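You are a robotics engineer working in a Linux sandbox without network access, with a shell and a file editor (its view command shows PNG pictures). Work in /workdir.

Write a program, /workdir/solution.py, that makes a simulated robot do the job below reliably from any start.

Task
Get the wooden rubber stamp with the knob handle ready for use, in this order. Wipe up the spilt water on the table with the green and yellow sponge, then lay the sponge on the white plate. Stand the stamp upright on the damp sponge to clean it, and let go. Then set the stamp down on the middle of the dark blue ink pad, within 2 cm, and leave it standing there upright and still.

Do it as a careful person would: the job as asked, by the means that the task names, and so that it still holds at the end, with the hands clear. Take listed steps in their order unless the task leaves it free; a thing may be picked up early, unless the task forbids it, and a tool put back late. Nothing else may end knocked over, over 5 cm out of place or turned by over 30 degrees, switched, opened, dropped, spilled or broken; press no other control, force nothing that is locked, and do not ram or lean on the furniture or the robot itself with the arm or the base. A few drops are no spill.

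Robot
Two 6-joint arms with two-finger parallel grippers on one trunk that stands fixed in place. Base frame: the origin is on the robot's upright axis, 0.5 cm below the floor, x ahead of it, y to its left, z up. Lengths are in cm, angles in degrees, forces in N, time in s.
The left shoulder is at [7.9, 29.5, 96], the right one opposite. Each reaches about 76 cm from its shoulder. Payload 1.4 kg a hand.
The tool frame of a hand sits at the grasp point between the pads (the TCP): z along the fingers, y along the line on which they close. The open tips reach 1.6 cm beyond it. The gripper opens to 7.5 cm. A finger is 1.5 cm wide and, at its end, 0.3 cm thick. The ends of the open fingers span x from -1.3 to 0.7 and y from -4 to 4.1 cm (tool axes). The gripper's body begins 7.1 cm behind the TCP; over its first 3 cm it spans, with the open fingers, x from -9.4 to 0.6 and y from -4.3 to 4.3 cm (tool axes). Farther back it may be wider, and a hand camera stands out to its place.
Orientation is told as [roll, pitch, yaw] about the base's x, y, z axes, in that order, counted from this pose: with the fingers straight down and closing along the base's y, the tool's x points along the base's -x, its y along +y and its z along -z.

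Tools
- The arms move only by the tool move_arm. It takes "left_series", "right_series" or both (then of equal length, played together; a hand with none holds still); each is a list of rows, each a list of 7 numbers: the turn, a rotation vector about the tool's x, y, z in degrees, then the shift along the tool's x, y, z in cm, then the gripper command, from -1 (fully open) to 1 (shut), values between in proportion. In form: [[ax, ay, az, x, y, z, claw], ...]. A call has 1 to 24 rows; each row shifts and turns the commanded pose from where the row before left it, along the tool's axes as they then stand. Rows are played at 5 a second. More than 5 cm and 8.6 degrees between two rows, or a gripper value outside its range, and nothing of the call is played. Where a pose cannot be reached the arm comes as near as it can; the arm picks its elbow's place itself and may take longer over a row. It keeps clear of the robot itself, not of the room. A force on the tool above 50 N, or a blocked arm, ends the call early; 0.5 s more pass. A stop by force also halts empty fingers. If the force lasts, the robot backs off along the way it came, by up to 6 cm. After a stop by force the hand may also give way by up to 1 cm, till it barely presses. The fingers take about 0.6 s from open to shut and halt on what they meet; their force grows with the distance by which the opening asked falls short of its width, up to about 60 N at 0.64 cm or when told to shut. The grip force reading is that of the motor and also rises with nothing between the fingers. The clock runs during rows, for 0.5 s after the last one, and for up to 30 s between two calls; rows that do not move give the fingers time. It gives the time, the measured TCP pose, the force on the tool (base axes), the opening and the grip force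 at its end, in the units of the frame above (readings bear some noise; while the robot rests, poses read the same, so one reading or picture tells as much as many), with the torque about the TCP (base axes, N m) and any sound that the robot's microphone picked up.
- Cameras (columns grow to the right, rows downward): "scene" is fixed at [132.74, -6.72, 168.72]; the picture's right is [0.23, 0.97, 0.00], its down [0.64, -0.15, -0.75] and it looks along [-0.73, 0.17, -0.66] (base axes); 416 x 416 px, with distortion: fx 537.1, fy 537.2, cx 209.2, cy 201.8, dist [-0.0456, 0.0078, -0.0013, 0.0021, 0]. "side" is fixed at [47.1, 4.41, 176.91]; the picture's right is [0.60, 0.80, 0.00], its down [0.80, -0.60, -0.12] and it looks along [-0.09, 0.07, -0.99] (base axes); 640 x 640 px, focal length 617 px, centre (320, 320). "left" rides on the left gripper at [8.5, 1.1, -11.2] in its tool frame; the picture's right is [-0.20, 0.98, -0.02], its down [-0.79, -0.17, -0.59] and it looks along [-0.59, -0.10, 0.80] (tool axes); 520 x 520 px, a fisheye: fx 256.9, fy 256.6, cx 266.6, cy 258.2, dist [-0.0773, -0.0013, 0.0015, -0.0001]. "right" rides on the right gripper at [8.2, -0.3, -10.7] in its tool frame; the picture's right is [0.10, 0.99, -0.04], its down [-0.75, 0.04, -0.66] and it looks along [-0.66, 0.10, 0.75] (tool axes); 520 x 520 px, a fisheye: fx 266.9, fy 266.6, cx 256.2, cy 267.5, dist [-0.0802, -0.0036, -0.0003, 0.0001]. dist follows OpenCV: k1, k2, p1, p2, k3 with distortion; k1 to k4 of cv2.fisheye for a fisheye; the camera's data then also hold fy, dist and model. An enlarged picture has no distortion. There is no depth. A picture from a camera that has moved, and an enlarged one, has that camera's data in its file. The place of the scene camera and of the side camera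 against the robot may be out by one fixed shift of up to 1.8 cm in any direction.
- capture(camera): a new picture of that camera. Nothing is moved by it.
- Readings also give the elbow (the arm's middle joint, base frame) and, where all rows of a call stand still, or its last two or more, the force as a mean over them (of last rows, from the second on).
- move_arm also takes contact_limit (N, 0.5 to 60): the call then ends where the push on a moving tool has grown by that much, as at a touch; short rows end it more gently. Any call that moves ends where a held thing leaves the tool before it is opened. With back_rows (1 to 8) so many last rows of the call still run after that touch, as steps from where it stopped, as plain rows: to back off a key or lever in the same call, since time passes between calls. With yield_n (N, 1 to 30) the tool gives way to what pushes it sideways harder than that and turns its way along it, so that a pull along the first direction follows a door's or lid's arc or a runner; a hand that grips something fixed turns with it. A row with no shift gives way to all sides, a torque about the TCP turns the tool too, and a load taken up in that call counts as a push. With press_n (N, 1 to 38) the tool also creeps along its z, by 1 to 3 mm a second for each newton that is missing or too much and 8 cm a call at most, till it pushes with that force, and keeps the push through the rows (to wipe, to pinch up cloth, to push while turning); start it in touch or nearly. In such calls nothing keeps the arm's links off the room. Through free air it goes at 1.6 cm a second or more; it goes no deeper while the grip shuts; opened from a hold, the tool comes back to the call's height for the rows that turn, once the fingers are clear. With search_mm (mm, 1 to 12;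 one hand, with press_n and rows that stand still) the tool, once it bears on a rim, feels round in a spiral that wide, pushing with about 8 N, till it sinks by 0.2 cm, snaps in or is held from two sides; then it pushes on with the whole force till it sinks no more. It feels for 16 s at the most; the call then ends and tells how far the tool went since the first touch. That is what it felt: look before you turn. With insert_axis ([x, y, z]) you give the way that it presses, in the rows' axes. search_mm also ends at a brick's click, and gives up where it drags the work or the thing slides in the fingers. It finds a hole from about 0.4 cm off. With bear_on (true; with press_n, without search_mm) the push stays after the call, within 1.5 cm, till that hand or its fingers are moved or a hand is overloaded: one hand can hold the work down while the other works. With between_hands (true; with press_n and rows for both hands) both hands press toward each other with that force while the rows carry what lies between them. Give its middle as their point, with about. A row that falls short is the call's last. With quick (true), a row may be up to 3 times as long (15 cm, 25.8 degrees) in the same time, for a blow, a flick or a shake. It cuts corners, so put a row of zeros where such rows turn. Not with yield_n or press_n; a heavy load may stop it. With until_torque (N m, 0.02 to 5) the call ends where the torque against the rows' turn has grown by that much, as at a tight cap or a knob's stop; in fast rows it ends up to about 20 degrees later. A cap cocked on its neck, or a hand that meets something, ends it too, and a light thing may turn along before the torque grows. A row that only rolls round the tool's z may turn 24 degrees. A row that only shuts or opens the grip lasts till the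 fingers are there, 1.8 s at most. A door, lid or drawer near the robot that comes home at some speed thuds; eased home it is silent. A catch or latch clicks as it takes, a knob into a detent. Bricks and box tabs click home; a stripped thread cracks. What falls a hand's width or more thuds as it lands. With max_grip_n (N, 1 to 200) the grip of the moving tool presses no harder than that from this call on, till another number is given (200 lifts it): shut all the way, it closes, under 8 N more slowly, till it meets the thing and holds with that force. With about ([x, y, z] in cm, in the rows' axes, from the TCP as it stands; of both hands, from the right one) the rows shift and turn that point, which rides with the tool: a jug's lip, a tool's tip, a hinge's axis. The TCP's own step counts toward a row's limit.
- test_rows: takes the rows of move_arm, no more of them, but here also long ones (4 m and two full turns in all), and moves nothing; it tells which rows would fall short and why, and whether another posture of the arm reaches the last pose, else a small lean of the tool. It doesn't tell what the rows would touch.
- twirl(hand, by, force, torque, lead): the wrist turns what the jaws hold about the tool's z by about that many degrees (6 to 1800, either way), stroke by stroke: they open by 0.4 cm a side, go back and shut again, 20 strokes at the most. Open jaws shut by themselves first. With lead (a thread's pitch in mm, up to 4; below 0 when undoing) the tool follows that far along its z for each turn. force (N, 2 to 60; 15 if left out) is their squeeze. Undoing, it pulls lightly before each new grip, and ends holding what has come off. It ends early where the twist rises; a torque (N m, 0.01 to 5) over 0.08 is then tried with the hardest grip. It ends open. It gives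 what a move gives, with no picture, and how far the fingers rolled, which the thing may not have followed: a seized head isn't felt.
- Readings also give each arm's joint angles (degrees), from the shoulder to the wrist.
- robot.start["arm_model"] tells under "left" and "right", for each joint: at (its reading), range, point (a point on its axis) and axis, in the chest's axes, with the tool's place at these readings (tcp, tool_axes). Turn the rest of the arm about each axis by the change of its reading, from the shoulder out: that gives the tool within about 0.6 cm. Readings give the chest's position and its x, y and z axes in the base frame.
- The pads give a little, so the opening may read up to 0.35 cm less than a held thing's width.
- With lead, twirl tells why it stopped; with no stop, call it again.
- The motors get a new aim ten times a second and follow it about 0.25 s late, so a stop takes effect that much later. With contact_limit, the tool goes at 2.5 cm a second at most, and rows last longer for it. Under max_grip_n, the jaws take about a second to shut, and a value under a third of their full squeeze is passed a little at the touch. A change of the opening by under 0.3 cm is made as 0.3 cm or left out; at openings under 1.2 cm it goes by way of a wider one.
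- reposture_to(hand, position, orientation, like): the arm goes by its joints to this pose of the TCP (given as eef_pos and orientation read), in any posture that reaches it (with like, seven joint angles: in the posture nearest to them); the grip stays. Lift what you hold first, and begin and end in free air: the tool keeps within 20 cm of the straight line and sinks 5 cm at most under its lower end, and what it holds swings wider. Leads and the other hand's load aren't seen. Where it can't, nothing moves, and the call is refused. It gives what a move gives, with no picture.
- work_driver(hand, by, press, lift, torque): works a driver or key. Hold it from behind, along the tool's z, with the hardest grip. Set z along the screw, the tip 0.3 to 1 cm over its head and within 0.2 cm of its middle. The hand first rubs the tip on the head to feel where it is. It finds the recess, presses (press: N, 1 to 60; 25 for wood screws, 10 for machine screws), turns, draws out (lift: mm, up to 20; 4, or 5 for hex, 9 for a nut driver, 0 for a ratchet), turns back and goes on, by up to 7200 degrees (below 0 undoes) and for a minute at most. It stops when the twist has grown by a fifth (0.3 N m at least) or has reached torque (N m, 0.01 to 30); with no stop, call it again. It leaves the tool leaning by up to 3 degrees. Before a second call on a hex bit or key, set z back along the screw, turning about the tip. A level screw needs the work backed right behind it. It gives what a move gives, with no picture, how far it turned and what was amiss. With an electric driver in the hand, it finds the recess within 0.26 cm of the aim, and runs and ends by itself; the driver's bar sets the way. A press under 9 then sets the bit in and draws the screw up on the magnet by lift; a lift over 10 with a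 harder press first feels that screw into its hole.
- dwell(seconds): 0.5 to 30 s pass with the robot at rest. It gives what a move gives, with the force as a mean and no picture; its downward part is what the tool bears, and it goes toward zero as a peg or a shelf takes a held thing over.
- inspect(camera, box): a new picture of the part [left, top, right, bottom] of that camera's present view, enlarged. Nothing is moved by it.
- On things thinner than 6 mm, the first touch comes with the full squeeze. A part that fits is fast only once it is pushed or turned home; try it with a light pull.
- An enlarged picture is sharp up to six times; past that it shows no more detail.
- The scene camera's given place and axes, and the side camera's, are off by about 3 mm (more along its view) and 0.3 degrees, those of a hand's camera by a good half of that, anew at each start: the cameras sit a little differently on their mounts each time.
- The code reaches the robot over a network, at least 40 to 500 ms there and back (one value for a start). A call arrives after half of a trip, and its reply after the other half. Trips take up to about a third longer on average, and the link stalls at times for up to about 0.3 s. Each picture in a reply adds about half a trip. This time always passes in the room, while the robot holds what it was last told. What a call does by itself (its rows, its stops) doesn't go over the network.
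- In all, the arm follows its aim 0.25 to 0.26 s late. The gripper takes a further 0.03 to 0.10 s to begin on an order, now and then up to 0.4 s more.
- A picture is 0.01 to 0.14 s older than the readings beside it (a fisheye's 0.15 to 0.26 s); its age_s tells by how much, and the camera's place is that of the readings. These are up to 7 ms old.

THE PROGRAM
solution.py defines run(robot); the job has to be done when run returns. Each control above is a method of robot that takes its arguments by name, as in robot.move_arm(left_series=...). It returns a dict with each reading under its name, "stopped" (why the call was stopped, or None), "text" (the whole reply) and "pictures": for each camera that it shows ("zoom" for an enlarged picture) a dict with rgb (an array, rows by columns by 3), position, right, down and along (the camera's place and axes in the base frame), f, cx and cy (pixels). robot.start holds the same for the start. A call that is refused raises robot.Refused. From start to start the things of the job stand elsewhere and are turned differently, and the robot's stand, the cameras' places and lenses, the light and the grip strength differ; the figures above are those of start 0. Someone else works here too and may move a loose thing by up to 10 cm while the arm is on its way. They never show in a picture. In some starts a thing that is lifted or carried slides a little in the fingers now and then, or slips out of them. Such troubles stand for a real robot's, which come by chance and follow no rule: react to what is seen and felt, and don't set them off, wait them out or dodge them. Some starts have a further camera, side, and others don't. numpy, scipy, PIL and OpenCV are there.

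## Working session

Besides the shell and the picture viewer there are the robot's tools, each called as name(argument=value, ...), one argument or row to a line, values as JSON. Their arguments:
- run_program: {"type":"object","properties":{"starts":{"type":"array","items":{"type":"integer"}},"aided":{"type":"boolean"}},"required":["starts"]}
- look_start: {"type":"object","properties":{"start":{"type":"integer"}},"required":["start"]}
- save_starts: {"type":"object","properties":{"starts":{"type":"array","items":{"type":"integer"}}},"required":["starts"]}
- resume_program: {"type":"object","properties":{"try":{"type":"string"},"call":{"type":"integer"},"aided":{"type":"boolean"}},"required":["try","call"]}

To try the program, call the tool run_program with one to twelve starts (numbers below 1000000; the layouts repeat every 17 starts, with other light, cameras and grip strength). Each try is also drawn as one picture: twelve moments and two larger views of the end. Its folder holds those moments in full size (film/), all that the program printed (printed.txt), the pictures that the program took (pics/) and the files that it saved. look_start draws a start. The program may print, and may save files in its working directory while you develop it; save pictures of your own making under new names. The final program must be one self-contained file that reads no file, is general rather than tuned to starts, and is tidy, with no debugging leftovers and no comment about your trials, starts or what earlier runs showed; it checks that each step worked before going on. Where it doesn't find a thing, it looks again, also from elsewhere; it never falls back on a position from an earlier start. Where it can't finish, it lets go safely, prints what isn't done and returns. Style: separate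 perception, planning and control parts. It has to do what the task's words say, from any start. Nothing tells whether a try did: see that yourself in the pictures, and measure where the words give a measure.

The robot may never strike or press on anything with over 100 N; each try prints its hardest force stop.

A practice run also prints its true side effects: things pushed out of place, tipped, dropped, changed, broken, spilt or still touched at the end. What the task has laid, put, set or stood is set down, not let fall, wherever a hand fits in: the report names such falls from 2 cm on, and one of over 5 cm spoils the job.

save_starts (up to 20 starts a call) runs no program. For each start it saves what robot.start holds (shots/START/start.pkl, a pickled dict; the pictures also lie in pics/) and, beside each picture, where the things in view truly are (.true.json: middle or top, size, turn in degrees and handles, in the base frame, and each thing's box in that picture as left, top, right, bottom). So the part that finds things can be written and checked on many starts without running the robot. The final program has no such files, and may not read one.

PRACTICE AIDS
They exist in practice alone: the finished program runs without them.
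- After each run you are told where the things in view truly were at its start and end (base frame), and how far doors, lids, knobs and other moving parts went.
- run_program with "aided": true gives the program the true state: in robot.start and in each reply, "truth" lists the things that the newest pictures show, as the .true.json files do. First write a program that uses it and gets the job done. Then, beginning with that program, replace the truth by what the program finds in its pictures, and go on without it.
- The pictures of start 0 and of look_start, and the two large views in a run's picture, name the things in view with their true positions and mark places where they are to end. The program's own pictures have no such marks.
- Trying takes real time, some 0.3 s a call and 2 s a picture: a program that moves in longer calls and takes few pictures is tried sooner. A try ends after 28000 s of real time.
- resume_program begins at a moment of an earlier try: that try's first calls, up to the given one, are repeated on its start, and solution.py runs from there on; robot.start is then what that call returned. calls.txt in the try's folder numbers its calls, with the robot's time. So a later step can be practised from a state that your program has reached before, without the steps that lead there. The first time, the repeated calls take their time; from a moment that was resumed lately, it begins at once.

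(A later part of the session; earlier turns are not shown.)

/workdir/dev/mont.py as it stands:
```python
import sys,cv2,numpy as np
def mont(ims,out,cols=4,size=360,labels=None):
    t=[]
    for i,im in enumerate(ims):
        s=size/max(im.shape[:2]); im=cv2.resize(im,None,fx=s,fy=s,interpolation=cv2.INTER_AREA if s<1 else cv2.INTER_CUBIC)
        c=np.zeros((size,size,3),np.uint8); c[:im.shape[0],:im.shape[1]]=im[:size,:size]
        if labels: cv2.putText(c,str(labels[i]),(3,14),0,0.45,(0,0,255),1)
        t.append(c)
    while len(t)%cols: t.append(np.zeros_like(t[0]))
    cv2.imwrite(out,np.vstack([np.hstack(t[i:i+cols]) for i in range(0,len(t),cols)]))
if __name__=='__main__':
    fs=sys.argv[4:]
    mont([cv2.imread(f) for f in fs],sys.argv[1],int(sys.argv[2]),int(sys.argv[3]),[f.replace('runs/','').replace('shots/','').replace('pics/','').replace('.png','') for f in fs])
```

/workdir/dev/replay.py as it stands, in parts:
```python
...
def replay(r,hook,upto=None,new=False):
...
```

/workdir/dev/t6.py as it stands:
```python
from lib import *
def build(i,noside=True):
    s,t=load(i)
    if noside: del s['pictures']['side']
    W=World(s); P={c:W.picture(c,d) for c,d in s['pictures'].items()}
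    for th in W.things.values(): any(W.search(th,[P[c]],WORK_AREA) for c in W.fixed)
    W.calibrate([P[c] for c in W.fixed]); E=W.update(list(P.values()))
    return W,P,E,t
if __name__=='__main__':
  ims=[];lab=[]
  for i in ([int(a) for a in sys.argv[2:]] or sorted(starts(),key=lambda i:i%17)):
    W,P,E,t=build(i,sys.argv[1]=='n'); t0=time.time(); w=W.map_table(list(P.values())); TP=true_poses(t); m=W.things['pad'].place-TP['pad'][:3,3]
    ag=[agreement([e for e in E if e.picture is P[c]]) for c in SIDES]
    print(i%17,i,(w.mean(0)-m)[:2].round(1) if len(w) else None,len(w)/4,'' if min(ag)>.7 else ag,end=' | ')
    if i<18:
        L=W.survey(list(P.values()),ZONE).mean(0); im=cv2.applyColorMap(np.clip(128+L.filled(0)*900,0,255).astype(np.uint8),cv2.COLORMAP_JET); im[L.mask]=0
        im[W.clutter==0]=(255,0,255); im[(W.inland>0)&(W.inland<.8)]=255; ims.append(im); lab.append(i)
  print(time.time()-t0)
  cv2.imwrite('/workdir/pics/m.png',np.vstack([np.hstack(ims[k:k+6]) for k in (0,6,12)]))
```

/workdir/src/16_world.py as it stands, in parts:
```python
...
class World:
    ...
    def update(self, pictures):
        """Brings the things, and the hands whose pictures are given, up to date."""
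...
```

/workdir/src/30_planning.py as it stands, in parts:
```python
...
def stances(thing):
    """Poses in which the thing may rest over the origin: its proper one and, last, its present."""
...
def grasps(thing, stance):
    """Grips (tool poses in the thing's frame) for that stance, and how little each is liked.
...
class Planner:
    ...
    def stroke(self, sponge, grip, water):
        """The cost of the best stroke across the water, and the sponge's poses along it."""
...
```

```bash
cd /workdir && cat build.sh && cat dev/debug_tail.py && cat dev/ed.py && cat dev/sim.py && cat runs/030_start612/printed.txt && cat shots/623/pics/000_side.true.json | head -60
```

```text
#!/bin/sh
# ./build.sh [debug|drop]
cd /workdir
python3 -c "
import glob
open('solution.py','w').write('\n\n\n'.join(open(f).read().strip('\n') for f in sorted(glob.glob('src/*.py')))+'\n')"
if [ "$1" = debug ]; then cat dev/debug_tail.py >> solution.py; fi
if [ "$1" = drop ]; then sed s/^_DROPTEST=False/_DROPTEST=True/ dev/debug_tail.py >> solution.py; fi
python3 -m py_compile solution.py && rm -rf __pycache__


# ---- DEBUG TAIL (development only) ----
import pickle, time, traceback, sys
np.set_printoptions(precision=2, suppress=True, linewidth=200)
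_DROPTEST=False
_NAMES={'sponge':'sponge','plate':'side plate','pad':'ink pad','stamp':'rubber stamp'}
_MODEL={"left": {"at": [14.47, 10.74, 0.0, 91.85, 76.72, 90.15, 14.36], "range": [[-148.0, 173.0], [-88.0, 118.0], [0.0, 0.0], [2.0, 175.0], [-88.0, 88.0], [2.0, 178.0], [-118.0, 118.0]], "point": [[6.0, 30.0, -4.09], [7.94, 29.5, 0.0], [7.94, 29.5, 0.0], [12.7, 28.27, 25.94], [37.12, 21.97, 26.45], [41.03, 20.96, 19.1], [37.25, 21.95, 15.52]], "axis": [[0.0, 0.0, -1.0], [0.2498, 0.9683, 0.0], [0.0, 0.0, 0.0], [0.2498, 0.9683, 0.0], [0.2498, 0.9683, 0.0], [0.9682, -0.2498, 0.0121], [-0.0124, 0.0005, 0.9999]], "slides": [False, False, False, False, False, False, False], "tcp": [33.01, 21.95, 2.37], "tool_axes": [[-0.9999, 0.0019, -0.0124], [0.0019, 1.0, -0.0004], [0.0124, -0.0005, -0.9999]]}, "right": {"at": [41.79, 12.71, 0.0, 81.5, 84.67, 90.33, 41.61], "range": [[-148.0, 173.0], [-88.0, 118.0], [0.0, 0.0], [2.0, 175.0], [-88.0, 88.0], [2.0, 178.0], [-118.0, 118.0]], "point": [[6.0, -30.0, -4.09], [7.49, -28.67, 0.0], [7.49, -28.67, 0.0], [11.82, -24.79, 25.75], [30.37, -8.22, 29.94], [33.42, -5.49, 22.61], [30.54, -8.09, 19.01]], "axis": [[0.0, 0.0, 1.0], [-0.6664, 0.7456, 0.0], [0.0, 0.0, 0.0], [-0.6664, 0.7456, 0.0], [-0.6664, 0.7456, 0.0], [-0.7454, -0.6663, -0.0194], [0.0183, 0.0087, -0.9998]], "slides": [False, False, False, False, False, False, False], "tcp": [26.38, -7.99, 5.83], "tool_axes": [[-0.9998, -0.0031, -0.0183], [-0.0032, 1.0, 0.0086], [0.0183, 0.0087, -0.9998]]}}
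class _Spy:
    def __init__(s, robot):
        s.r=robot; s.Refused=robot.Refused; s.start=dict(robot.start); s.truth={}; s.clock=0; s.start.setdefault('arm_model',_MODEL)
        
        if robot.start['clock']>1: s.start['pictures']={c:robot.capture(camera=c)['pictures'][c] for c in ('scene','right','left')}; robot.start.update(pictures=s.start['pictures'])
        NOSIDE=int(robot.start['pictures']['scene']['rgb'].sum())%2; print('NOSIDE',NOSIDE)
        if NOSIDE: s.start['pictures']={k:v for k,v in s.start['pictures'].items() if k!='side'}
        s.log=[('start',{},s.strip(s.start))]
    def drop(s,kw):
        f=sys._getframe(2); hd=f.f_locals['self']; st=[]
        while f: st.append(f.f_code.co_name); f=f.f_back
        if not hd.load or 'travel' not in st: return
        if 'rng' not in s.__dict__:
            s.rng=np.random.default_rng(int(s.r.start['pictures']['scene']['rgb'].sum())); s.due={'sponge':s.rng.integers(2,60),'stamp':s.rng.integers(3,50)}
        rows=list(kw.values())[0]; n=hd.load.name; k=s.due[n]; s.due[n]-=len(rows)
        if 0<=k<len(rows):
            k=max(0,min(k,len(rows)-4)); print('DROPTEST',n,'row',k,'of',len(rows))
            for r in rows[k:k+3]: r[6]=claw(7.2 if n=='sponge' else 3.8)
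    def strip(s,rep):
        for o in rep.get('truth') or []: s.truth[o['name']]=o
        d=dict(rep); d['pictures']={k:{a:b for a,b in v.items() if a!='rgb'} for k,v in (rep.get('pictures') or {}).items()}
        return d
    def __getattr__(s,name):
        def call(**kw):
            if name=='move_arm' and _DROPTEST: s.drop(kw)
            rep=getattr(s.r,name)(**kw); s.log.append((name,kw,s.strip(rep)))
            if name=='move_arm':
                h='left' if 'left_series' in kw else 'right'
                f=sys._getframe(2); st=[]
                while f and f.f_code.co_name not in('run',): st.append(f.f_code.co_name); f=f.f_back
                hd=sys._getframe(1).f_locals['self']; aim=hd.aim
                for r in kw[h+'_series']: aim=aim@frame(r[3:6],turn(r[:3]))
                print(f"{len(s.log)-1} t{rep['clock']:.0f} {h[0]} {'>'.join(x for x in st[::-1] if x not in ('follow','persist','bring','play','<lambda>','_spy_look'))} n{len(kw[h+'_series'])} p{np.array(rep[h+'_eef_pos'])} e{np.array(rep[h+'_eef_pos'])-aim[:3,3]} T{180-tilt_of(aim):.0f} F{rep.get(h+'_mean force',rep[h+'_force'])} o{rep[h+'_opening']} g{rep[h+'_finger_force']}", rep['stopped'] or '', *[f'{k}:{v}' for k,v in rep.items() if 'sound' in k or 'hear' in k or 'reach' in k or 'leant' in k])
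            if name=='test_rows' and 'short' in rep['text']: print('Trying TEST',rep['text'])
            return rep
        return call
_look=Job.look
def _spy_look(self,hands,*a,**k):
    t0=time.process_time(); out=_look(self,hands,*a,**k); W=self.world; tr=self.robot.truth
    def mid(t): return apply(t.pose,UP*t.points[:,2].max()/2*t.scale)
    if tr and not hasattr(self,'_off'): self._off=np.median([mid(t)-tr[_NAMES[n]]['centre'] for n,t in W.things.items() if t.known and _NAMES[n] in tr],0); print('offset',self._off,'table',W.table-self._off[2],tr['ink pad']['foot_top_z'],np.array([t.scale for t in W.things.values()]))
    line=[]
    for n,t in W.things.items():
        if not t.known: line.append(n+' ???'); continue
        E=W.fit(out,[t],[],(0.3,)); s=f"{n[:3]}{'*' if t.parent else ''}{'' if t.sure else ' UNSEEN'} {agreement(E):.2f}"
        o=tr.get(_NAMES[n]); d=mid(t)-(self._off+o['centre'] if o else 0)
        last=getattr(t,'_last',None); t._last=mid(t)
        if t.parent or last is None or np.linalg.norm(last-mid(t))>0.3 or (o and np.linalg.norm(d)>0.3): s+=f" {d.round(1)} z{apply(t.pose,t.points)[:,2].min()-W.table:.1f} tilt {tilt_of(t.pose):.0f}/{o.get('tilt','') if o else ''}"
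        line.append(s)
    print(f"   look {len(self.robot.log)-1}:",' | '.join(line),f'cpu {time.process_time()-t0:.1f}')
    return out
Job.look=_spy_look
def _fool(job,t,p):
    # belief error standing in for someone moving the thing while the arm is on its way
    if not _DROPTEST or t is None or t.parent: return
    if not hasattr(job,'_rng'): job._rng=np.random.default_rng(int(job.robot.r.start['pictures']['scene']['rgb'].sum())+1); job._done=set()
    if t.name in job._done: return
    job._done.add(t.name); W=job.world
    if job._rng.random()>p: return
    rad=np.linalg.norm(t.points[:,:2],axis=1).max()
    for _ in range(200):
        d=turn([0,0,job._rng.uniform(0,360)])@[job._rng.uniform(2,10),0,0]; c=t.place+d
        if job.planners[0].room(c,t)>rad+2 and min(np.linalg.norm((c-a.kinematics.base)[:2]) for a in W.arms.values())<62 and c[0]>27:
            W.stand(t,level(c,yaw_of(t.pose)+job._rng.uniform(-30,30))); print('DROPTEST move',t.name,d); return
_take=Job.take; _sd=Job.set_down
def _spy_take(self,thing,*a): _fool(self,thing,.7); return _take(self,thing,*a)
def _spy_sd(self,hand,support): _fool(self,support,.7); return _sd(self,hand,support)
Job.take=_spy_take; Job.set_down=_spy_sd
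_wl=World.water_left
def _spy_wl(self,p,w):
    o=_wl(self,p,w); print('   water left',len(o[0]),'shown',o[1].mean(),'puddle',w.mean(0),len(w)/4); return o
World.water_left=_spy_wl
_run=run
def run(robot):
    import contextlib
    with open('debug.txt','w') as f, contextlib.redirect_stdout(f):
        spy=_Spy(robot)
        try: _run(spy)
        except Exception: traceback.print_exc(file=sys.stdout)
        finally: pickle.dump(spy.log,open('log.pkl','wb'))
    L=open('debug.txt').read().splitlines()
    print(*[l[:110] for l in L[:-1] if l.startswith(('Trying','NOSIDE'))],L[-1][:4 if L[-1].startswith('Done') else 110],sep=' | ')
def sub(f,a,b,n=1):
    import glob
    f=glob.glob(f'/workdir/src/*{f}*')[0] if '/' not in f else f
    s=open(f).read(); assert s.count(a)>=1,(f,a); assert n==0 or s.count(a)==n,(f,a,s.count(a)); open(f,'w').write(s.replace(a,b))
"""python3 sim.py MODE SEED [starts]; MODE plain|move|slip"""
from t6 import *
import os, lib, io, contextlib, traceback
class Fake:
    class Refused(Exception): pass
    def __init__(s,start,mode,rng): s.start=start; s.mode=mode; s.rng=rng; s.ev=[]; s.calls=0; s.rows=0; s.minroom=9; s.top=0
    def attach(s,job):
        s.job=job; W=s.W=job.world; s.aim={h:a.read_pose for h,a in W.arms.items()}; s.open={h:7.5 for h in SIDES}; s.T={n:t.pose for n,t in W.things.items()}; s.held={h:None for h in SIDES}
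        s.travels=0; s.when=s.rng.integers(1,8); s.slipcount=s.rng.integers(10,200)
    def dwell(s,seconds): return s.last
    def test_rows(s,**kw): return {'text':''}
    def true(s,h):
        a=s.W.arms[h]; q,sp=a.kinematics.solve(s.aim[h][None],0); return a.pose_at(q[0]),q[0],sp[0]
    def move_arm(s,**kw):
        (k,rows),=kw.items(); h=k.split('_')[0]; assert 0<len(rows)<=24; s.calls+=1; W=s.W; stopped=None
        hand=[x for x in s.job.hands if x.arm.side==h][0]
        for r in rows:
            assert np.linalg.norm(r[:3])<8.6 and np.linalg.norm(r[3:6])<5 and -1<=r[6]<=1,r
            s.rows+=1; s.aim[h]=s.aim[h]@frame(r[3:6],turn(r[:3])); P,q,sp=s.true(h); w=(1-r[6])*3.75
            sp=hand.planner.spare(P[None])[0]; s.minspare=min(getattr(s,'minspare',99),sp)
            if sp<-1.5: s.ev.append(f'LIMIT{sp:.0f}')
            if not s.held[h]:
                for n,wd,pt in (('sponge',6.4,1.6),('stamp',3,6)):
                    if w<wd<=s.open[h] and np.linalg.norm(apply(s.T[n],UP*pt)-P[:3,3])<2: s.held[h]=(n,inverse(P)@s.T[n],wd); s.ev.append(f'{h[0]}+{n[:3]}{180-tilt_of(P):.0f}')
            s.open[h]=w; s.block=0
            if s.held[h]:
                n,L,wd=s.held[h]; t=W.things[n]; T=P@L; low=apply(T,t.points)[:,2].min(); g=W.ground(n,apply(T,t.middle)); s.block=max(g-low,0); s.T[n]=shifted(T,s.block*UP); s.top=max(s.top,low-g)
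                if n=='stamp': s.open[h]=max(w,2.8)
                s.slipcount-=1
                if w>wd:
                    s.held[h]=None; s.ev.append(f'-{180-tilt_of(P):.0f}@{g-W.table:.1f}'+(f'FALL{low-g:.1f}' if low-g>.5 else ''))
                elif s.mode=='slip' and s.slipcount<0 and low-g>1.5 and g==W.table and hand.planner.room(apply(T,t.middle)*[1,1,0]+UP*g,t)>5:
                    s.slipcount=1e9; s.held[h]=None; ax=turn([0,0,s.rng.uniform(0,360)])@turn(STANCES[n][s.rng.integers(len(STANCES[n]))]); s.open[h]=w
                    s.T[n]=frame([*(apply(T,t.middle)-ax@t.middle)[:2],g-(t.points@ax[2]).min()],ax); s.ev.append(f'slip{tilt_of(s.T[n]):.0f}{s.T[n][:2,3].round()}'); stopped='left the tool'; break
            rm=hand.planner.room(apply(P,hand_skin(hand.arm,s.open[h]))[lib_body(hand,s.open[h])]).min(); s.minroom=min(s.minroom,rm)
            if rm<0.8 and os.environ.get('V'):
                pts=apply(P,hand_skin(hand.arm,s.open[h])); r_=hand.planner.room(pts); f=sys._getframe(); st=[]
                while f: st.append(f.f_code.co_name); f=f.f_back
                print(h,st[5:8],round(rm,1),P[:3,3],pts[r_.argmin()],hand_skin(hand.arm,s.open[h])[r_.argmin()],[n for n,t in W.things.items() if hand.planner.room(pts,t).min()>r_.min()])
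        rep={'stopped':stopped,'text':''}
        for x in SIDES:
            A=shifted(s.aim[x],s.block*UP*(x==h)); q=W.arms[x].kinematics.solve(A[None],0)[0][0]
            rep.update({x+'_eef_pos':A[:3,3],x+'_orientation':Rotation.from_matrix(A[:3,:3]@FINGERS_DOWN).as_euler('xyz',degrees=True),x+'_joint angles':np.insert(q,2,0),x+'_opening':s.open[x],x+'_finger_force':5.0*bool(s.held[x])})
        s.last=rep; return rep
    def disturb(s,name):
        W=s.W; t=W.things[name]; p=s.job.planners[0]; rad=np.linalg.norm(t.points[:,:2],axis=1).max()
        if t.lowest>W.table+.3 or (name=='plate' and W.things['sponge'].rests_on(t.top,4)): return
        for _ in range(200):
            d=turn([0,0,s.rng.uniform(0,360)])@[s.rng.uniform(6,10),0,0]; c=t.place+d
            if p.room(c,t)>rad+1 and ZONE.read(W.clutter,c)>rad and np.linalg.norm(s.job.puddle-c,axis=1).min()>rad: s.T[name]=shifted(s.T[name],d); s.ev.append(f'move {name}{c[:2].round()}'); return
def lib_body(hand,o): return hand_skin(hand.arm,o)[:,2]<-3
def one(i,mode,seed):
    W,P,E,t=build(i,False); water=W.map_table(list(P.values())); R=Fake(load(i)[0],mode,np.random.default_rng(seed*1000+i))
    class J(lib.__dict__.setdefault('Job0',lib.Job)):
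        def __init__(s,robot):
            W0=lib.World; lib.World=lambda st:W; super().__init__(robot); lib.World=W0; R.attach(s)
        def take_bearings(s): return True
        def survey(s):
            s.clear(); s.puddle=s.water=water
            if mode=='move':
                for n in W.things: R.disturb(n); s.look([])
            return True
        def table_is_dry(s): return True
        def look(s,hands,*p):
            for n,t in W.things.items():
                if t.parent: t.reset(inverse(t.parent.pose)@R.T[n],parent=t.parent)
                else: W.stand(t,R.T[n])
                t.sure=True
            return [1]
    lib.Job=J; t0=time.time(); out=io.StringIO()
    with contextlib.redirect_stdout(out): lib.run(R)
    o=out.getvalue().replace('Trying again: ','').strip().split('\n'); o[-1]='ok' if o[-1].startswith('Done') else o[-1].split('Not done')[0].upper()
    print(i,' '.join(dict.fromkeys(R.ev) if len(R.ev)>20 else R.ev),f'| room {R.minroom:.1f} spare {R.minspare:.0f} top {R.top:.0f} calls {R.calls} cpu {time.time()-t0:.0f} |','; '.join(dict.fromkeys(o)),flush=True)
if __name__=='__main__':
    for i in ([int(a) for a in sys.argv[3:]] or range(17)): one(i,sys.argv[1],int(sys.argv[2]))
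Trying again: the stamp doesn't sit well on the pad
Trying again: the stamp doesn't sit well on the pad
Trying again: the stamp has turned in the fingers
Trying again: the stamp doesn't sit well on the pad
Trying again: the stamp has turned in the fingers
Trying again: the stamp doesn't sit well on the pad
Done: the table is dry, the sponge is on the plate and the stamp stands on the ink pad.
{"time_s": 0.0, "things": [{"name": "sponge", "centre": [33.4, -1.1, 77.5], "corners": [[28.5, 1.2, 78.8], [33.2, -6.5, 76.2], [38.3, -3.3, 78.8], [33.6, 4.3, 77.5]], "top_z": 79.0, "box": [317, 288, 393, 363]}, {"name": "side plate", "centre": [56.3, -18.9, 76.8], "size": [18.0, 17.7, 1.9], "yaw": 143.0, "tilt": 0, "foot_top_z": [75.9, 77.8], "box": [69, 246, 206, 372]}, {"name": "rubber stamp", "centre": [47.1, 15.1, 79.8], "size": [5.4, 3.0, 7.9], "yaw": 28.0, "tilt": 0, "foot_top_z": [75.9, 83.8], "box": [318, 463, 360, 515]}, {"name": "ink pad", "centre": [52.3, 7.8, 76.6], "size": [10.0, 7.0, 1.4], "yaw": -74.0, "tilt": 0, "foot_top_z": [75.9, 77.3], "box": [222, 416, 319, 511]}]}
```

View /workdir/runs/030_start623/pics/019_side.png

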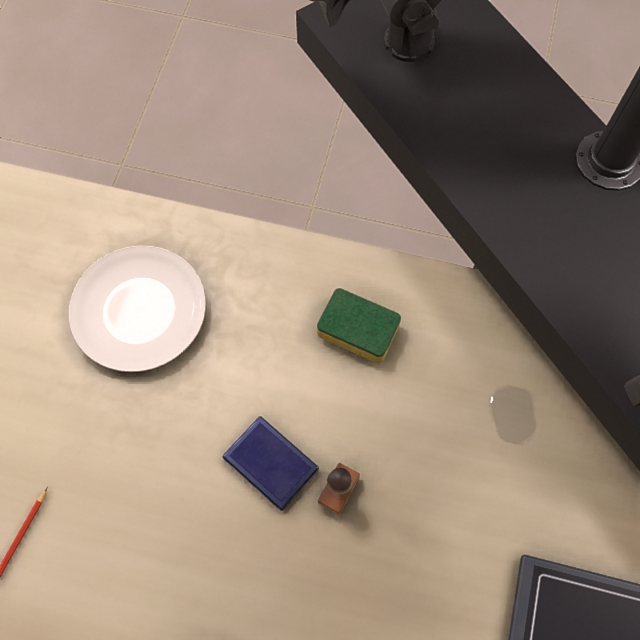

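View /workdir/runs/030_start612/film.png

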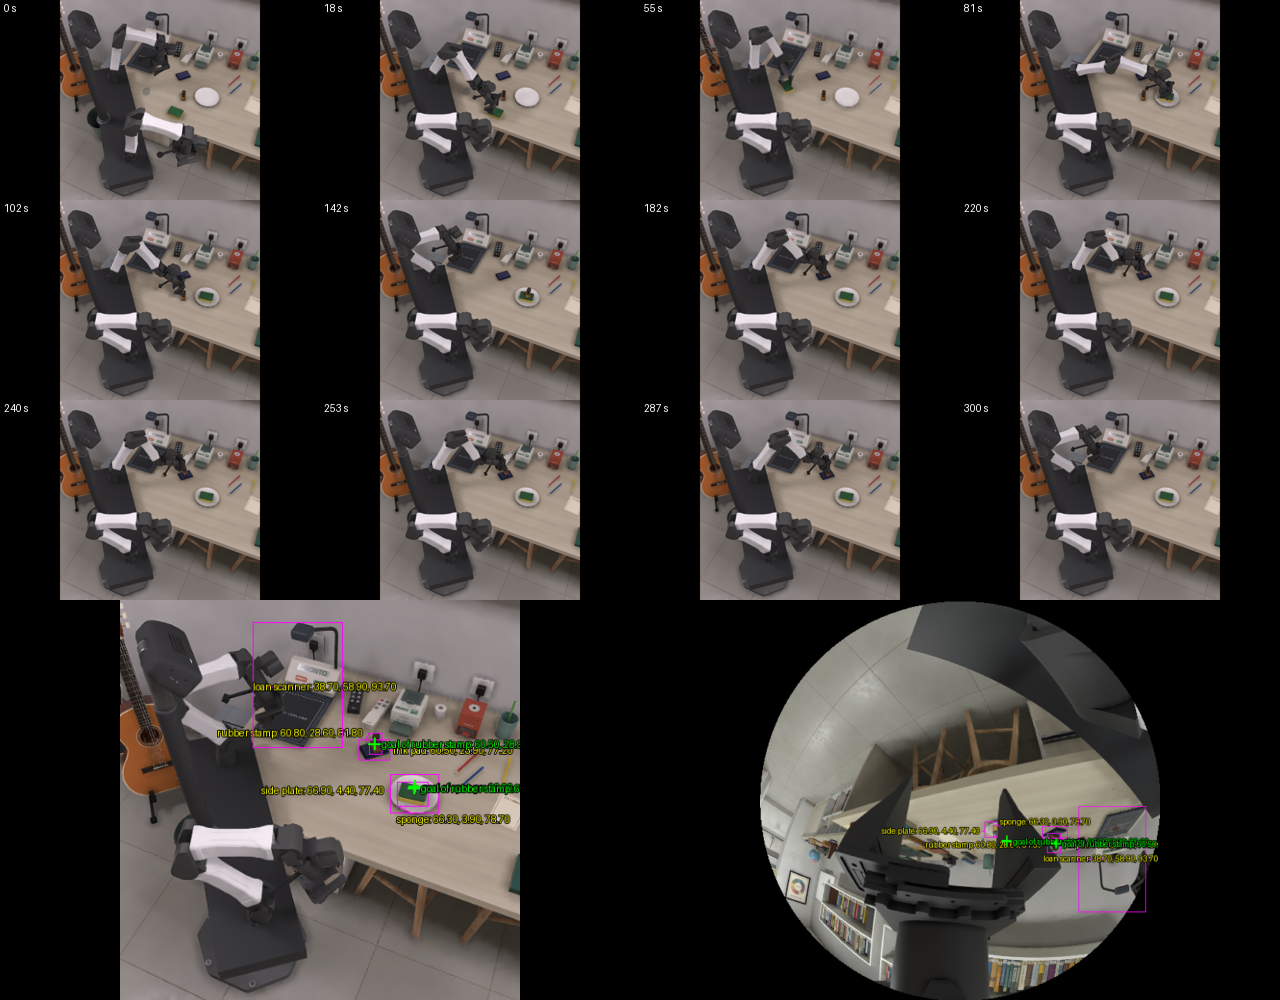

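```bash
cd /workdir && cp solution.py dev/plain_030.py && cp -r src dev/src_030 && ./build.sh debug && sed -i "s/NOSIDE=int(robot.start\['pictures'\]\['scene'\]\['rgb'\].sum())%2/NOSIDE=0/" solution.py && grep -n "NOSIDE=" solution.py
```

```text
2021:        NOSIDE=0; print('NOSIDE',NOSIDE)
```

run_program(
  starts=[623,612],
  aided=true,
)

```text
start 623: the program ran to its end; ended at 39 s after 65 calls; force stops 0; side effects: sponge was laid on the spill, not wiped over it; picture: runs/032_start623/film.png
truly, at the start (base frame, cm): sponge middle [33.4, -1.1, 77.5]; side plate middle [56.3, -18.9, 76.8], turned 143.0 degrees; rubber stamp middle [47.1, 15.1, 79.8], turned 28.0 degrees; ink pad middle [52.3, 7.8, 76.6], turned -74.0 degrees
truly, at the end (base frame, cm): sponge middle [33.4, -1.1, 77.5]; side plate middle [56.3, -18.9, 76.8], turned 143.0 degrees; rubber stamp middle [47.1, 15.1, 79.8], turned 28.0 degrees; ink pad middle [52.3, 7.8, 76.6], turned -74.0 degrees; loan scanner middle [40.0, 54.2, 93.1], turned -47.0 degrees; loan scanner return button middle [50.9, 58.9, 81.6], slid to -0.0 (shut 0.0, open 0.3); loan scanner lend button middle [45.5, 64.7, 81.6], slid to -0.0 (shut 0.0, open 0.3)
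truly, parts that move: loan scanner return button slides from 0 (shut) to 3 (open) mm: -0 at the start, -0 to -0 on the way, -0 at the end; loan scanner lend button slides from 0 (shut) to 3 (open) mm: -0 at the start, -0 to -0 on the way, -0 at the end
NOSIDE 0 | Trying again: no hand can get the sponge to the water | Trying again: no hand can get the sponge to the water | Trying again: no hand can get the sponge to the water | Trying again: no hand can get the sponge to the water | Trying again: no hand can get the sponge to the water | Trying again: no hand can get the sponge to the water | Trying again: no hand can get the sponge to the water | Trying again: no hand can get the sponge to the water | Trying again: no hand can get the sponge to the water | Trying again: no hand can get the sponge to the water | Stopped: no hand can get the sponge to the water. Not done: wipe up the water, lay the sponge on the plate, st

start 612: the program ran to its end; ended at 191 s after 221 calls; force stops 0; side effects: none; picture: runs/032_start612/film.png
truly, at the start (base frame, cm): sponge middle [41.7, -2.6, 78.1]; side plate middle [66.9, 4.4, 77.4], turned 18.0 degrees; rubber stamp middle [51.0, 8.8, 80.4], turned 69.0 degrees; ink pad middle [57.4, 28.9, 77.2], turned -173.0 degrees; pedestal pen drawer middle [35.2, 35.4, 55.3], slid to 5.59 (shut 0.0, open 38.0)
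truly, at the end (base frame, cm): sponge middle [67.0, 4.4, 78.7]; side plate middle [66.9, 4.4, 77.4], turned 18.0 degrees; rubber stamp middle [58.0, 29.0, 81.8], turned 90.0 degrees; ink pad middle [57.6, 28.9, 77.2], turned -174.0 degrees; loan scanner middle [38.7, 58.9, 93.7], turned -39.0 degrees
truly, parts that move: pedestal pen drawer slides from 0 (shut) to 380 (open) mm: 55.9 at the start, 55.9 to 55.9 on the way, 55.9 at the end; pedestal bindery drawer slides from 0 (shut) to 380 (open) mm: 69.1 at the start, 69.1 to 69.1 on the way, 69.1 at the end; television remote three button slides from 0 (shut) to 2 (open) mm: -0 at the start, -0 to -0 on the way, -0 at the end; television remote back button slides from 0 (shut) to 2 (open) mm: -0 at the start, -0 to -0 on the way, -0 at the end; label printer print button slides from 0 (shut) to 3 (open) mm: -0 at the start, -0 to -0 on the way, -0 at the end; air conditioner remote turbo button slides from 0 (shut) to 2 (open) mm: -0 at the start, -0 to -0 on the way, -0 at the end; air conditioner remote eco button slides from 0 (shut) to 2 (open) mm: -0 at the start, -0 to -0 on the way, -0 at the end; air conditioner remote cooler button slides from 0 (shut) to 2 (open) mm: -0 at the start, -0 to -0 on the way, -0 at the end
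NOSIDE 0 | Done
```

```bash
cd /workdir && ls runs | tail -8 && ls runs/032_start623 && head -20 runs/032_start623/debug.txt | cut -c1-220 && cat dev/replay.py dev/rl.py dev/lib.py
```

```text
030_start623
030_start624
030_start625
030_start627
030_start628
030_start640
032_start612
032_start623
calls.txt
debug.txt
film
film.png
log.pkl
pics
printed.txt
solution.py
NOSIDE 0
14 t6 l survey>clear>park>travel><genexpr> n10 p[21.11 32.48 99.99] e[0.19 0.06 0.19] T22 F[2.2, -3.5, -0.4] o7.51 g0.1 
16 t8 r survey>clear>park>travel><genexpr> n11 p[ 20.98 -31.84 100.12] e[ 0.33 -0.07  0.19] T23 F[1.6, 2.1, 1.5] o7.51 g0.1 
offset [-1.08  0.29 -0.09] table 75.91163907505276 [75.9, 77.3] [1.03 0.99 0.99 0.98]
   look 20: pla 0.91 [-0.1  0.   0.1] z0.0 tilt 0/0 | pad 0.89 [-0. -0.  0.] z0.0 tilt 0/0 | spo 0.96 [ 0.   0.1 -0. ] z0.0 tilt 0/ | sta 0.94 [ 0.  -0.1 -0. ] z0.0 tilt 0/0 cpu 0.5
Trying again: no hand can get the sponge to the water
   look 25: pla 0.90 | pad 0.89 | spo 0.96 | sta 0.94 cpu 0.5
Trying again: no hand can get the sponge to the water
   look 30: pla 0.91 | pad 0.89 | spo 0.96 | sta 0.94 cpu 0.6
Trying again: no hand can get the sponge to the water
   look 35: pla 0.90 | pad 0.89 | spo 0.96 | sta 0.95 cpu 0.5
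Trying again: no hand can get the sponge to the water
   look 40: pla 0.91 | pad 0.89 | spo 0.96 | sta 0.94 cpu 0.5
Trying again: no hand can get the sponge to the water
   look 45: pla 0.90 | pad 0.89 | spo 0.96 | sta 0.94 cpu 0.5
Trying again: no hand can get the sponge to the water
   look 50: pla 0.90 | pad 0.89 | spo 0.96 | sta 0.94 cpu 0.5
Trying again: no hand can get the sponge to the water
   look 55: pla 0.91 | pad 0.89 | spo 0.96 | sta 0.95 cpu 0.5
Trying again: no hand can get the sponge to the water
"""Replays a run's log through the run's own solution.py (or current src with --new), calling hook(job,pictures,callno) after each look."""
import sys,numpy as np,cv2,glob
from rl import *
from mont import mont
class Done(Exception): pass
class Replay:
    class Refused(Exception): pass
    def __init__(s,L,upto=None): s.L=L; s.k=0; s.start=L[0][2]; s.upto=upto or len(L)-1
    def __getattr__(s,name):
        def call(**kw):
            if s.k>=s.upto: raise Done
            s.k+=1; n,k,rep=s.L[s.k]
            if n!=name or k.get('camera')!=kw.get('camera') or set(k)!=set(kw): print('DIVERGED at',s.k,n,name); raise Done
            return rep
        return call
def replay(r,hook,upto=None,new=False):
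    src=''.join(open(f).read() for f in sorted(glob.glob('/workdir/src/*.py'))) if new else open(rundir(r)+'/solution.py').read().split('# ---- DEBUG TAIL')[0]
    G={}; exec(compile(src,'sol','exec'),G); R=Replay(readlog(r),upto); look=G['Job'].look
    def spy(self,*a,**k):
        out=look(self,*a,**k); hook(G,self,out,R.k); return out
    G['Job'].look=spy
    try: G['run'](R)
    except Done: pass
"""run log helpers: python3 dev/rl.py RUN cols size call call ... -> pics/m.png"""
import pickle,glob,sys,cv2,os
def rundir(r):
    a=str(r).split('_'); return glob.glob(f'/workdir/runs/{int(a[0]):03d}_start'+(a[1] if a[1:] else '*'))[0]
def readlog(r,rgb=True):
    d=rundir(r); L=pickle.load(open(d+'/log.pkl','rb'))
    files=sorted((f for f in glob.glob(d+'/pics/*.png') if not os.path.basename(f).startswith('000_')),key=lambda f:int(os.path.basename(f).split('_')[0]))
    for k,(n,kw,rep) in enumerate(L):
        for c,p in rep['pictures'].items():
            p['file']=f'{d}/pics/000_{c}.png' if k==0 else files.pop(0)
            assert p['file'].endswith(c+'.png')
            if rgb: p['rgb']=cv2.imread(p['file'])[:,:,::-1].copy()
    return L
if __name__=='__main__':
    from mont import mont
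    L=readlog(sys.argv[1],False); ims=[];lab=[]
    for a in sys.argv[4:]:
        for k in (range(int(a.split('-')[0]),int(a.split('-')[1])+1) if '-' in a else [int(a)]):
            for c,p in L[k][2]['pictures'].items(): ims.append(cv2.imread(p['file'])); lab.append(f'{k} {c}')
    mont(ims,'/workdir/pics/m.png',int(sys.argv[2]),int(sys.argv[3]),lab); print(len(ims),ims[0].shape)
import pickle, json, glob, os, sys, time
for _f in sorted(glob.glob('/workdir/src/*.py')): exec(compile(open(_f).read(),_f,'exec'))
from mont import mont
np.set_printoptions(precision=2,suppress=True,linewidth=170)
NAMES={'sponge':'sponge','plate':'side plate','pad':'ink pad','stamp':'rubber stamp'}
def starts(): return sorted(int(d) for d in os.listdir('/workdir/shots'))
def load(i):
    s=pickle.load(open(f'/workdir/shots/{i}/start.pkl','rb')); t={}
    for f in glob.glob(f'/workdir/shots/{i}/pics/*.true.json'):
        for o in json.load(open(f))['things']: t.setdefault(o['name'],o)
    return s,t
def true_poses(t):
    z=t['ink pad']['foot_top_z'][0]; out={}
    for n,k in NAMES.items():
        o=t[k]
        if n=='sponge':
            c=np.array(o['corners'])[:,:2]; a=c[1]-c[0]+c[2]-c[3]; b=c[2]-c[1]+c[3]-c[0]; d=a if np.linalg.norm(a)>np.linalg.norm(b) else b; yaw=np.degrees(np.arctan2(d[1],d[0]))
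        else: yaw=o['yaw']
        out[n]=level([*o['centre'][:2],z],yaw)
    return out
def rpose(r,h): return frame(r[h+'_eef_pos'],Rotation.from_euler('xyz',r[h+'_orientation'],degrees=True).as_matrix()@np.diag([-1.,1,-1]))
def overlay(pic,edges,S=2,extra=()):
    im=cv2.resize(pic.rgb[:,:,::-1].astype(np.uint8),None,fx=S,fy=S,interpolation=cv2.INTER_CUBIC)
    def dots(P,col):
        for u in pic.pixels(P): cv2.circle(im,tuple(int(round((v+.5)*S*16-8)) for v in np.clip(u,-5000,5000)),14,col,-1,cv2.LINE_AA,4)
    for e in edges:
        if e.picture is not pic: continue
        T=e.thing.pose
        for part in e.thing.parts: dots(apply(T,part.outline(apply(inverse(T),pic.eye)/e.thing.scale,0.3 if e.thing.name=='stamp' else 0.6)[0]*e.thing.scale),(255,0,255))
        if len(e.points):
            ok=abs(e.misses())<0.06+2*e.noise; P=apply(T,e.points*e.thing.scale); dots(P[ok],(0,255,0)); dots(P[~ok],(0,0,255))
    for s,T,m in extra: dots(apply(T,s.outline(apply(inverse(T),pic.eye),0.5)[0]),(255,255,0))
    return im
```

```bash
cd /workdir && tail -60 runs/032_start612/debug.txt | cut -c1-200
```

```text
91 t81 l _spy_sd>set_down>lower>raise_aim n2 p[67.77  3.8  81.77] e[-0.15 -0.11  0.71] T49 F[-3.9, 0.2, 1.7] o4.92 g5.5 
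   look 96: pla 0.92 | pad 0.89 | spo* 0.71 [ 0. -0. -0.] z0.8 tilt 0/ | sta 0.93 cpu 0.5
97 t84 l _spy_sd>set_down>let_go>grip n6 p[67.91  3.76 81.56] e[-0.01 -0.15  0.5 ] T49 F[-4.72, 1.3, 0.71] o7.5 g0.2 
98 t86 l _spy_sd>set_down>let_go>move><genexpr> n8 p[66.31  4.75 87.31] e[ 0.01 -0.29 -0.89] T50 F[8.4, -4.4, -0.6] o7.5 g0.1 
100 t91 l _spy_sd>set_down>park>travel><genexpr> n22 p[ 22.8   32.93 100.25] e[-0.01 -0.14 -0.25] T27 F[0.6, -1.0, 0.1] o7.5 g0.0 
   look 106: pla 0.97 | pad 0.93 | spo 0.94 | sta 0.95 cpu 0.8
108 t98 l _spy_take>take>travel><genexpr> n16 p[48.53  9.58 89.54] e[-0.2   0.32 -0.1 ] T54 F[-2.3, 2.0, 0.3] o7.5 g0.0 
   look 113: pla 0.95 | pad 0.82 | spo 0.84 | sta 0.94 cpu 0.6
114 t101 l _spy_take>take>move><genexpr> n6 p[49.73  8.73 86.33] e[-0.19  0.3  -0.14] T54 F[-2.0, 1.9, 1.1] o7.5 g0.1 
   look 119: pla 0.94 | pad 0.71 | spo 0.88 | sta 0.94 cpu 0.6
120 t103 l _spy_take>take>creep><genexpr> n3 p[49.94  8.44 86.2 ] e[-0.23  0.27  0.02] T54 F[-2.9, 2.5, 1.4] o7.5 g0.1 
121 t105 l _spy_take>take>creep><genexpr> n5 p[50.33  8.16 84.98] e[-0.26  0.2   0.16] T55 F[-3.1, 2.3, 2.6] o7.5 g0.0 
122 t106 l _spy_take>take>creep><genexpr> n5 p[50.78  8.1  83.31] e[-0.28  0.2  -0.05] T55 F[-3.9, 2.0, 1.3] o7.5 g0.2 
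123 t109 l _spy_take>take>grip n6 p[50.89  8.03 83.44] e[-0.17  0.13  0.08] T55 F[-3.26, 1.59, 1.39] o2.84 g59.8 
124 t111 l _spy_take>take>lift>raise_aim n5 p[50.56  8.09 85.73] e[-0.5   0.19 -1.21] T55 F[1.2, -0.7, -3.4] o2.84 g60.0 
   look 129: pla 0.95 | pad 0.71 | spo 0.91 | sta* 0.87 [-0.1 -0.1  0. ] z2.2 tilt 2/2 cpu 1.0
131 t116 l _spy_sd>set_down>carry>travel><genexpr> n13 p[66.78  3.7  89.87] e[-0.17 -0.13 -0.17] T54 F[-14.1, 5.3, -1.9] o2.84 g60.5 
   look 136: pla 0.92 | pad 0.91 | spo 0.93 | sta* 0.93 [ 0.  -0.1 -0. ] z6.2 tilt 2/1 cpu 0.5
137 t119 l _spy_sd>set_down>move><genexpr> n4 p[66.74  4.16 87.49] e[-0.25 -0.08 -1.08] T55 F[13.4, -5.0, -0.7] o2.84 g60.3 
138 t120 l _spy_sd>set_down>creep><genexpr> n3 p[66.8   4.21 87.6 ] e[-0.4  -0.11 -1.61] T57 F[3.6, -1.8, -3.7] o2.84 g59.8 
139 t121 l _spy_sd>set_down>creep><genexpr> n3 p[66.95  4.35 88.16] e[-0.44 -0.05 -1.55] T57 F[-2.0, -0.3, -2.5] o2.84 g60.5 
140 t122 l _spy_sd>set_down>lower>raise_aim n2 p[66.94  4.36 87.8 ] e[-0.45 -0.04 -1.11] T57 F[6.1, -3.4, 0.6] o2.84 g60.3 
141 t124 l _spy_sd>set_down>lower>raise_aim n2 p[67.03  4.36 87.68] e[-0.36 -0.04 -0.81] T57 F[10.1, -4.9, -1.1] o2.84 g59.7 
142 t125 l _spy_sd>set_down>lower>raise_aim n2 p[67.02  4.36 87.45] e[-0.37 -0.04 -0.74] T57 F[-3.4, 0.0, 0.1] o2.84 g60.2 
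143 t126 l _spy_sd>set_down>lower>raise_aim n2 p[67.14  4.28 87.45] e[-0.25 -0.12 -0.44] T57 F[5.3, -1.9, 0.1] o2.84 g59.7 
144 t127 l _spy_sd>set_down>lower>raise_aim n2 p[67.21  4.26 87.47] e[-0.18 -0.14 -0.12] T57 F[3.3, -1.5, 0.5] o2.84 g60.0 
145 t128 l _spy_sd>set_down>lower>raise_aim n2 p[67.33  4.22 87.45] e[-0.06 -0.18  0.16] T57 F[3.2, -1.0, 0.6] o2.84 g59.8 
146 t129 l _spy_sd>set_down>lower>raise_aim n2 p[67.48  4.09 87.41] e[ 0.09 -0.31  0.42] T57 F[-0.3, 0.2, 2.0] o2.84 g60.1 
147 t130 l _spy_sd>set_down>lower>raise_aim n2 p[67.53  4.15 87.42] e[ 0.14 -0.25  0.73] T57 F[2.9, -0.7, 1.3] o2.84 g60.6 
   look 152: pla 0.91 | pad 0.90 | spo 0.91 | sta* 0.93 [-0.  -0.1 -0. ] z3.7 tilt 3/3 cpu 0.6
153 t133 l _spy_sd>set_down>let_go>grip n6 p[67.44  4.17 87.09] e[ 0.05 -0.23  0.4 ] T57 F[0.48, -0.78, 0.84] o7.5 g0.0 
154 t135 l _spy_sd>set_down>let_go>move><genexpr> n8 p[65.26  5.06 92.65] e[ 0.07 -0.01 -0.96] T58 F[4.9, -2.2, -1.0] o7.5 g0.0 
156 t140 l _spy_sd>set_down>park>travel><genexpr> n21 p[ 22.22  33.12 100.33] e[-0.12  0.08  0.03] T27 F[1.6, -1.2, -0.2] o7.5 g0.1 
   look 162: pla 0.97 | pad 0.90 | spo 0.94 | sta 0.91 cpu 1.5
164 t148 l _spy_take>take>travel><genexpr> n21 p[65.39  5.36 94.1 ] e[-0.01  0.34  0.47] T59 F[-8.6, 4.8, -1.1] o7.5 g0.0 
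   look 169: pla 0.94 | pad 0.89 | spo 0.90 | sta 0.93 cpu 0.6
170 t152 l _spy_take>take>move><genexpr> n6 p[66.47  4.56 90.79] e[-0.17  0.38  0.43] T59 F[-1.2, 0.8, 0.5] o7.5 g0.1 
   look 175: pla 0.92 | pad 0.90 | spo 0.91 | sta 0.92 cpu 0.6
176 t154 l _spy_take>take>creep><genexpr> n3 p[66.76  4.07 90.09] e[-0.1   0.34  0.43] T59 F[-4.2, 2.2, 1.2] o7.5 g0.0 
177 t156 l _spy_take>take>creep><genexpr> n4 p[67.1   3.94 88.92] e[-0.2   0.33  0.43] T59 F[-1.4, 1.4, -0.6] o7.5 g0.0 
178 t157 l _spy_take>take>creep><genexpr> n5 p[67.57  3.72 87.53] e[-0.28  0.23  0.34] T59 F[-7.7, 3.1, 1.2] o7.5 g0.0 
179 t159 l _spy_take>take>grip n6 p[67.78  3.64 87.79] e[-0.07  0.15  0.6 ] T59 F[-5.01, 2.59, 0.65] o2.84 g59.4 
180 t161 l _spy_take>take>lift>raise_aim n6 p[67.28  3.88 88.95] e[-0.57  0.39 -2.37] T59 F[-0.3, 0.9, -3.2] o2.84 g59.7 
181 t162 l _spy_take>take>lift>raise_aim n3 p[67.55  3.76 90.64] e[-0.3   0.27 -2.17] T59 F[1.8, -1.0, -2.1] o2.84 g59.9 
   look 186: pla 0.92 | pad 0.91 | spo 0.94 | sta* 0.92 [ 0.  -0.1 -0. ] z6.3 tilt 3/3 cpu 0.6
188 t168 l _spy_sd>set_down>carry>travel><genexpr> n19 p[56.79 28.77 87.67] e[-0.68 -0.12 -1.27] T60 F[4.8, -2.0, -1.6] o2.88 g60.0 
   look 193: pla 0.85 | pad 0.94 | spo 0.76 | sta* 0.92 [0.1 0.  0.1] z3.3 tilt 3/4 cpu 1.2
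194 t172 l _spy_sd>set_down>move><genexpr> n3 p[57.01 29.15 86.54] e[-0.48 -0.09 -0.3 ] T56 F[-5.2, 0.2, 0.4] o2.88 g60.1 
195 t173 l _spy_sd>set_down>creep><genexpr> n3 p[57.44 29.31 86.47] e[-0.5   0.   -0.32] T56 F[-3.3, 0.0, 2.1] o2.88 g59.6 
196 t174 l _spy_sd>set_down>lower>raise_aim n2 p[57.49 29.26 85.86] e[-0.45 -0.05 -0.14] T56 F[-2.4, -0.2, 2.0] o2.88 g59.6 
197 t175 l _spy_sd>set_down>lower>raise_aim n2 p[57.56 29.26 85.67] e[-0.38 -0.05 -0.03] T56 F[-1.9, -0.7, 0.2] o2.88 g59.3 
198 t176 l _spy_sd>set_down>lower>raise_aim n2 p[57.68 29.3  85.64] e[-0.26 -0.01  0.24] T56 F[0.0, -1.3, 1.8] o2.88 g59.9 
199 t177 l _spy_sd>set_down>lower>raise_aim n2 p[57.89 29.33 85.63] e[-0.05  0.02  0.53] T56 F[0.1, -0.4, 2.7] o2.88 g60.0 
   look 204: pla 0.85 | pad 0.94 | spo 0.76 | sta* 0.94 [0.1 0.1 0. ] z1.5 tilt 2/2 cpu 1.2
205 t181 l _spy_sd>set_down>let_go>grip n6 p[58.02 29.27 85.72] e[ 0.08 -0.04  0.62] T56 F[-0.14, -0.57, 2.17] o7.48 g0.1 
206 t183 l _spy_sd>set_down>let_go>move><genexpr> n8 p[55.72 29.36 91.89] e[ 0.09  0.04 -0.35] T57 F[3.0, 0.1, -0.5] o7.48 g0.1 
208 t187 l _spy_sd>set_down>park>travel><genexpr> n15 p[22.03 32.97 99.84] e[-0.13 -0.14 -0.25] T26 F[0.4, -2.7, -2.4] o7.48 g0.1 
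   look 214: pla 0.95 | pad 0.93 | spo 0.91 | sta 0.86 cpu 0.8
   look 221: pla 0.95 | pad 0.91 | spo 0.92 | sta 0.84 cpu 0.8
Done: the table is dry, the sponge is on the plate and the stamp stands on the ink pad.
```

```bash
cd /workdir/dev && cat > t40.py <<'E'
from replay import *
import pickle
np.set_printoptions(precision=2,suppress=True,linewidth=170)
S={}
def hook(G,job,pics,k):
    S.update(G=G,job=job,pics=pics)
replay('32_623',hook,upto=21,new=True)
G,job=S['G'],S['job']; globals().update(G)
w=job.puddle; print(len(w)/4,w.min(0),w.max(0),w.mean(0))
for a in job.world.arms.values(): print(a.side,a.error)
grips,dis=grasps(job.sponge,stances(job.sponge)[0])
if __name__=='__main__':
    for p in job.planners: print(np.array([p.stroke(job.sponge,g,w)[0] for g in grips]))
    for dx in (0.5,1,1.5):
        print(dx)
        for p in job.planners: print(np.array([p.stroke(job.sponge,g,w+[dx,0,0])[0] for g in grips]))
E
python3 t40.py; head -5 ../runs/030_start612/calls.txt | cut -c1-300; wc -l ../runs/030_start612/calls.txt
```

```text
Trying again: no hand can get the sponge to the water
19.25 [15.   -8.   75.82] [19.5  -2.5  75.82] [17.17 -5.32 75.82]
left [ 0.28  0.25 -0.42 -0.84  0.6   3.94 -1.64  0.7  -0.12]
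right [ 0.97 -0.51  0.54 -1.53  3.15  2.65 -1.58  0.76 -0.42]
[inf inf inf inf inf inf inf inf inf inf inf inf inf inf inf inf inf inf inf inf inf inf]
[inf inf inf inf inf inf inf inf inf inf inf inf inf inf inf inf inf inf inf inf inf inf]
0.5
[14.   14.06   inf   inf   inf   inf   inf   inf   inf   inf   inf   inf   inf   inf   inf   inf   inf   inf   inf   inf   inf   inf]
[inf inf inf inf inf inf inf inf inf inf inf inf inf inf inf inf inf inf inf inf inf inf]
1
[12.73 12.77   inf   inf   inf   inf   inf   inf   inf   inf   inf   inf   inf   inf   inf   inf   inf   inf   inf   inf   inf   inf]
[inf inf inf inf inf inf inf inf inf inf inf inf inf inf inf inf inf inf inf inf inf inf]
1.5
[9.26 9.54  inf  inf  inf  inf  inf  inf  inf  inf  inf  inf  inf  inf  inf  inf  inf  inf  inf  inf  inf  inf]
[inf inf inf inf inf inf inf inf inf inf inf inf inf inf inf inf inf inf inf inf inf inf]
1 0.1 s capture
2 0.2 s capture
3 0.4 s capture
4 0.6 s capture
5 1.4 s inspect
364 ../runs/030_start612/calls.txt
```

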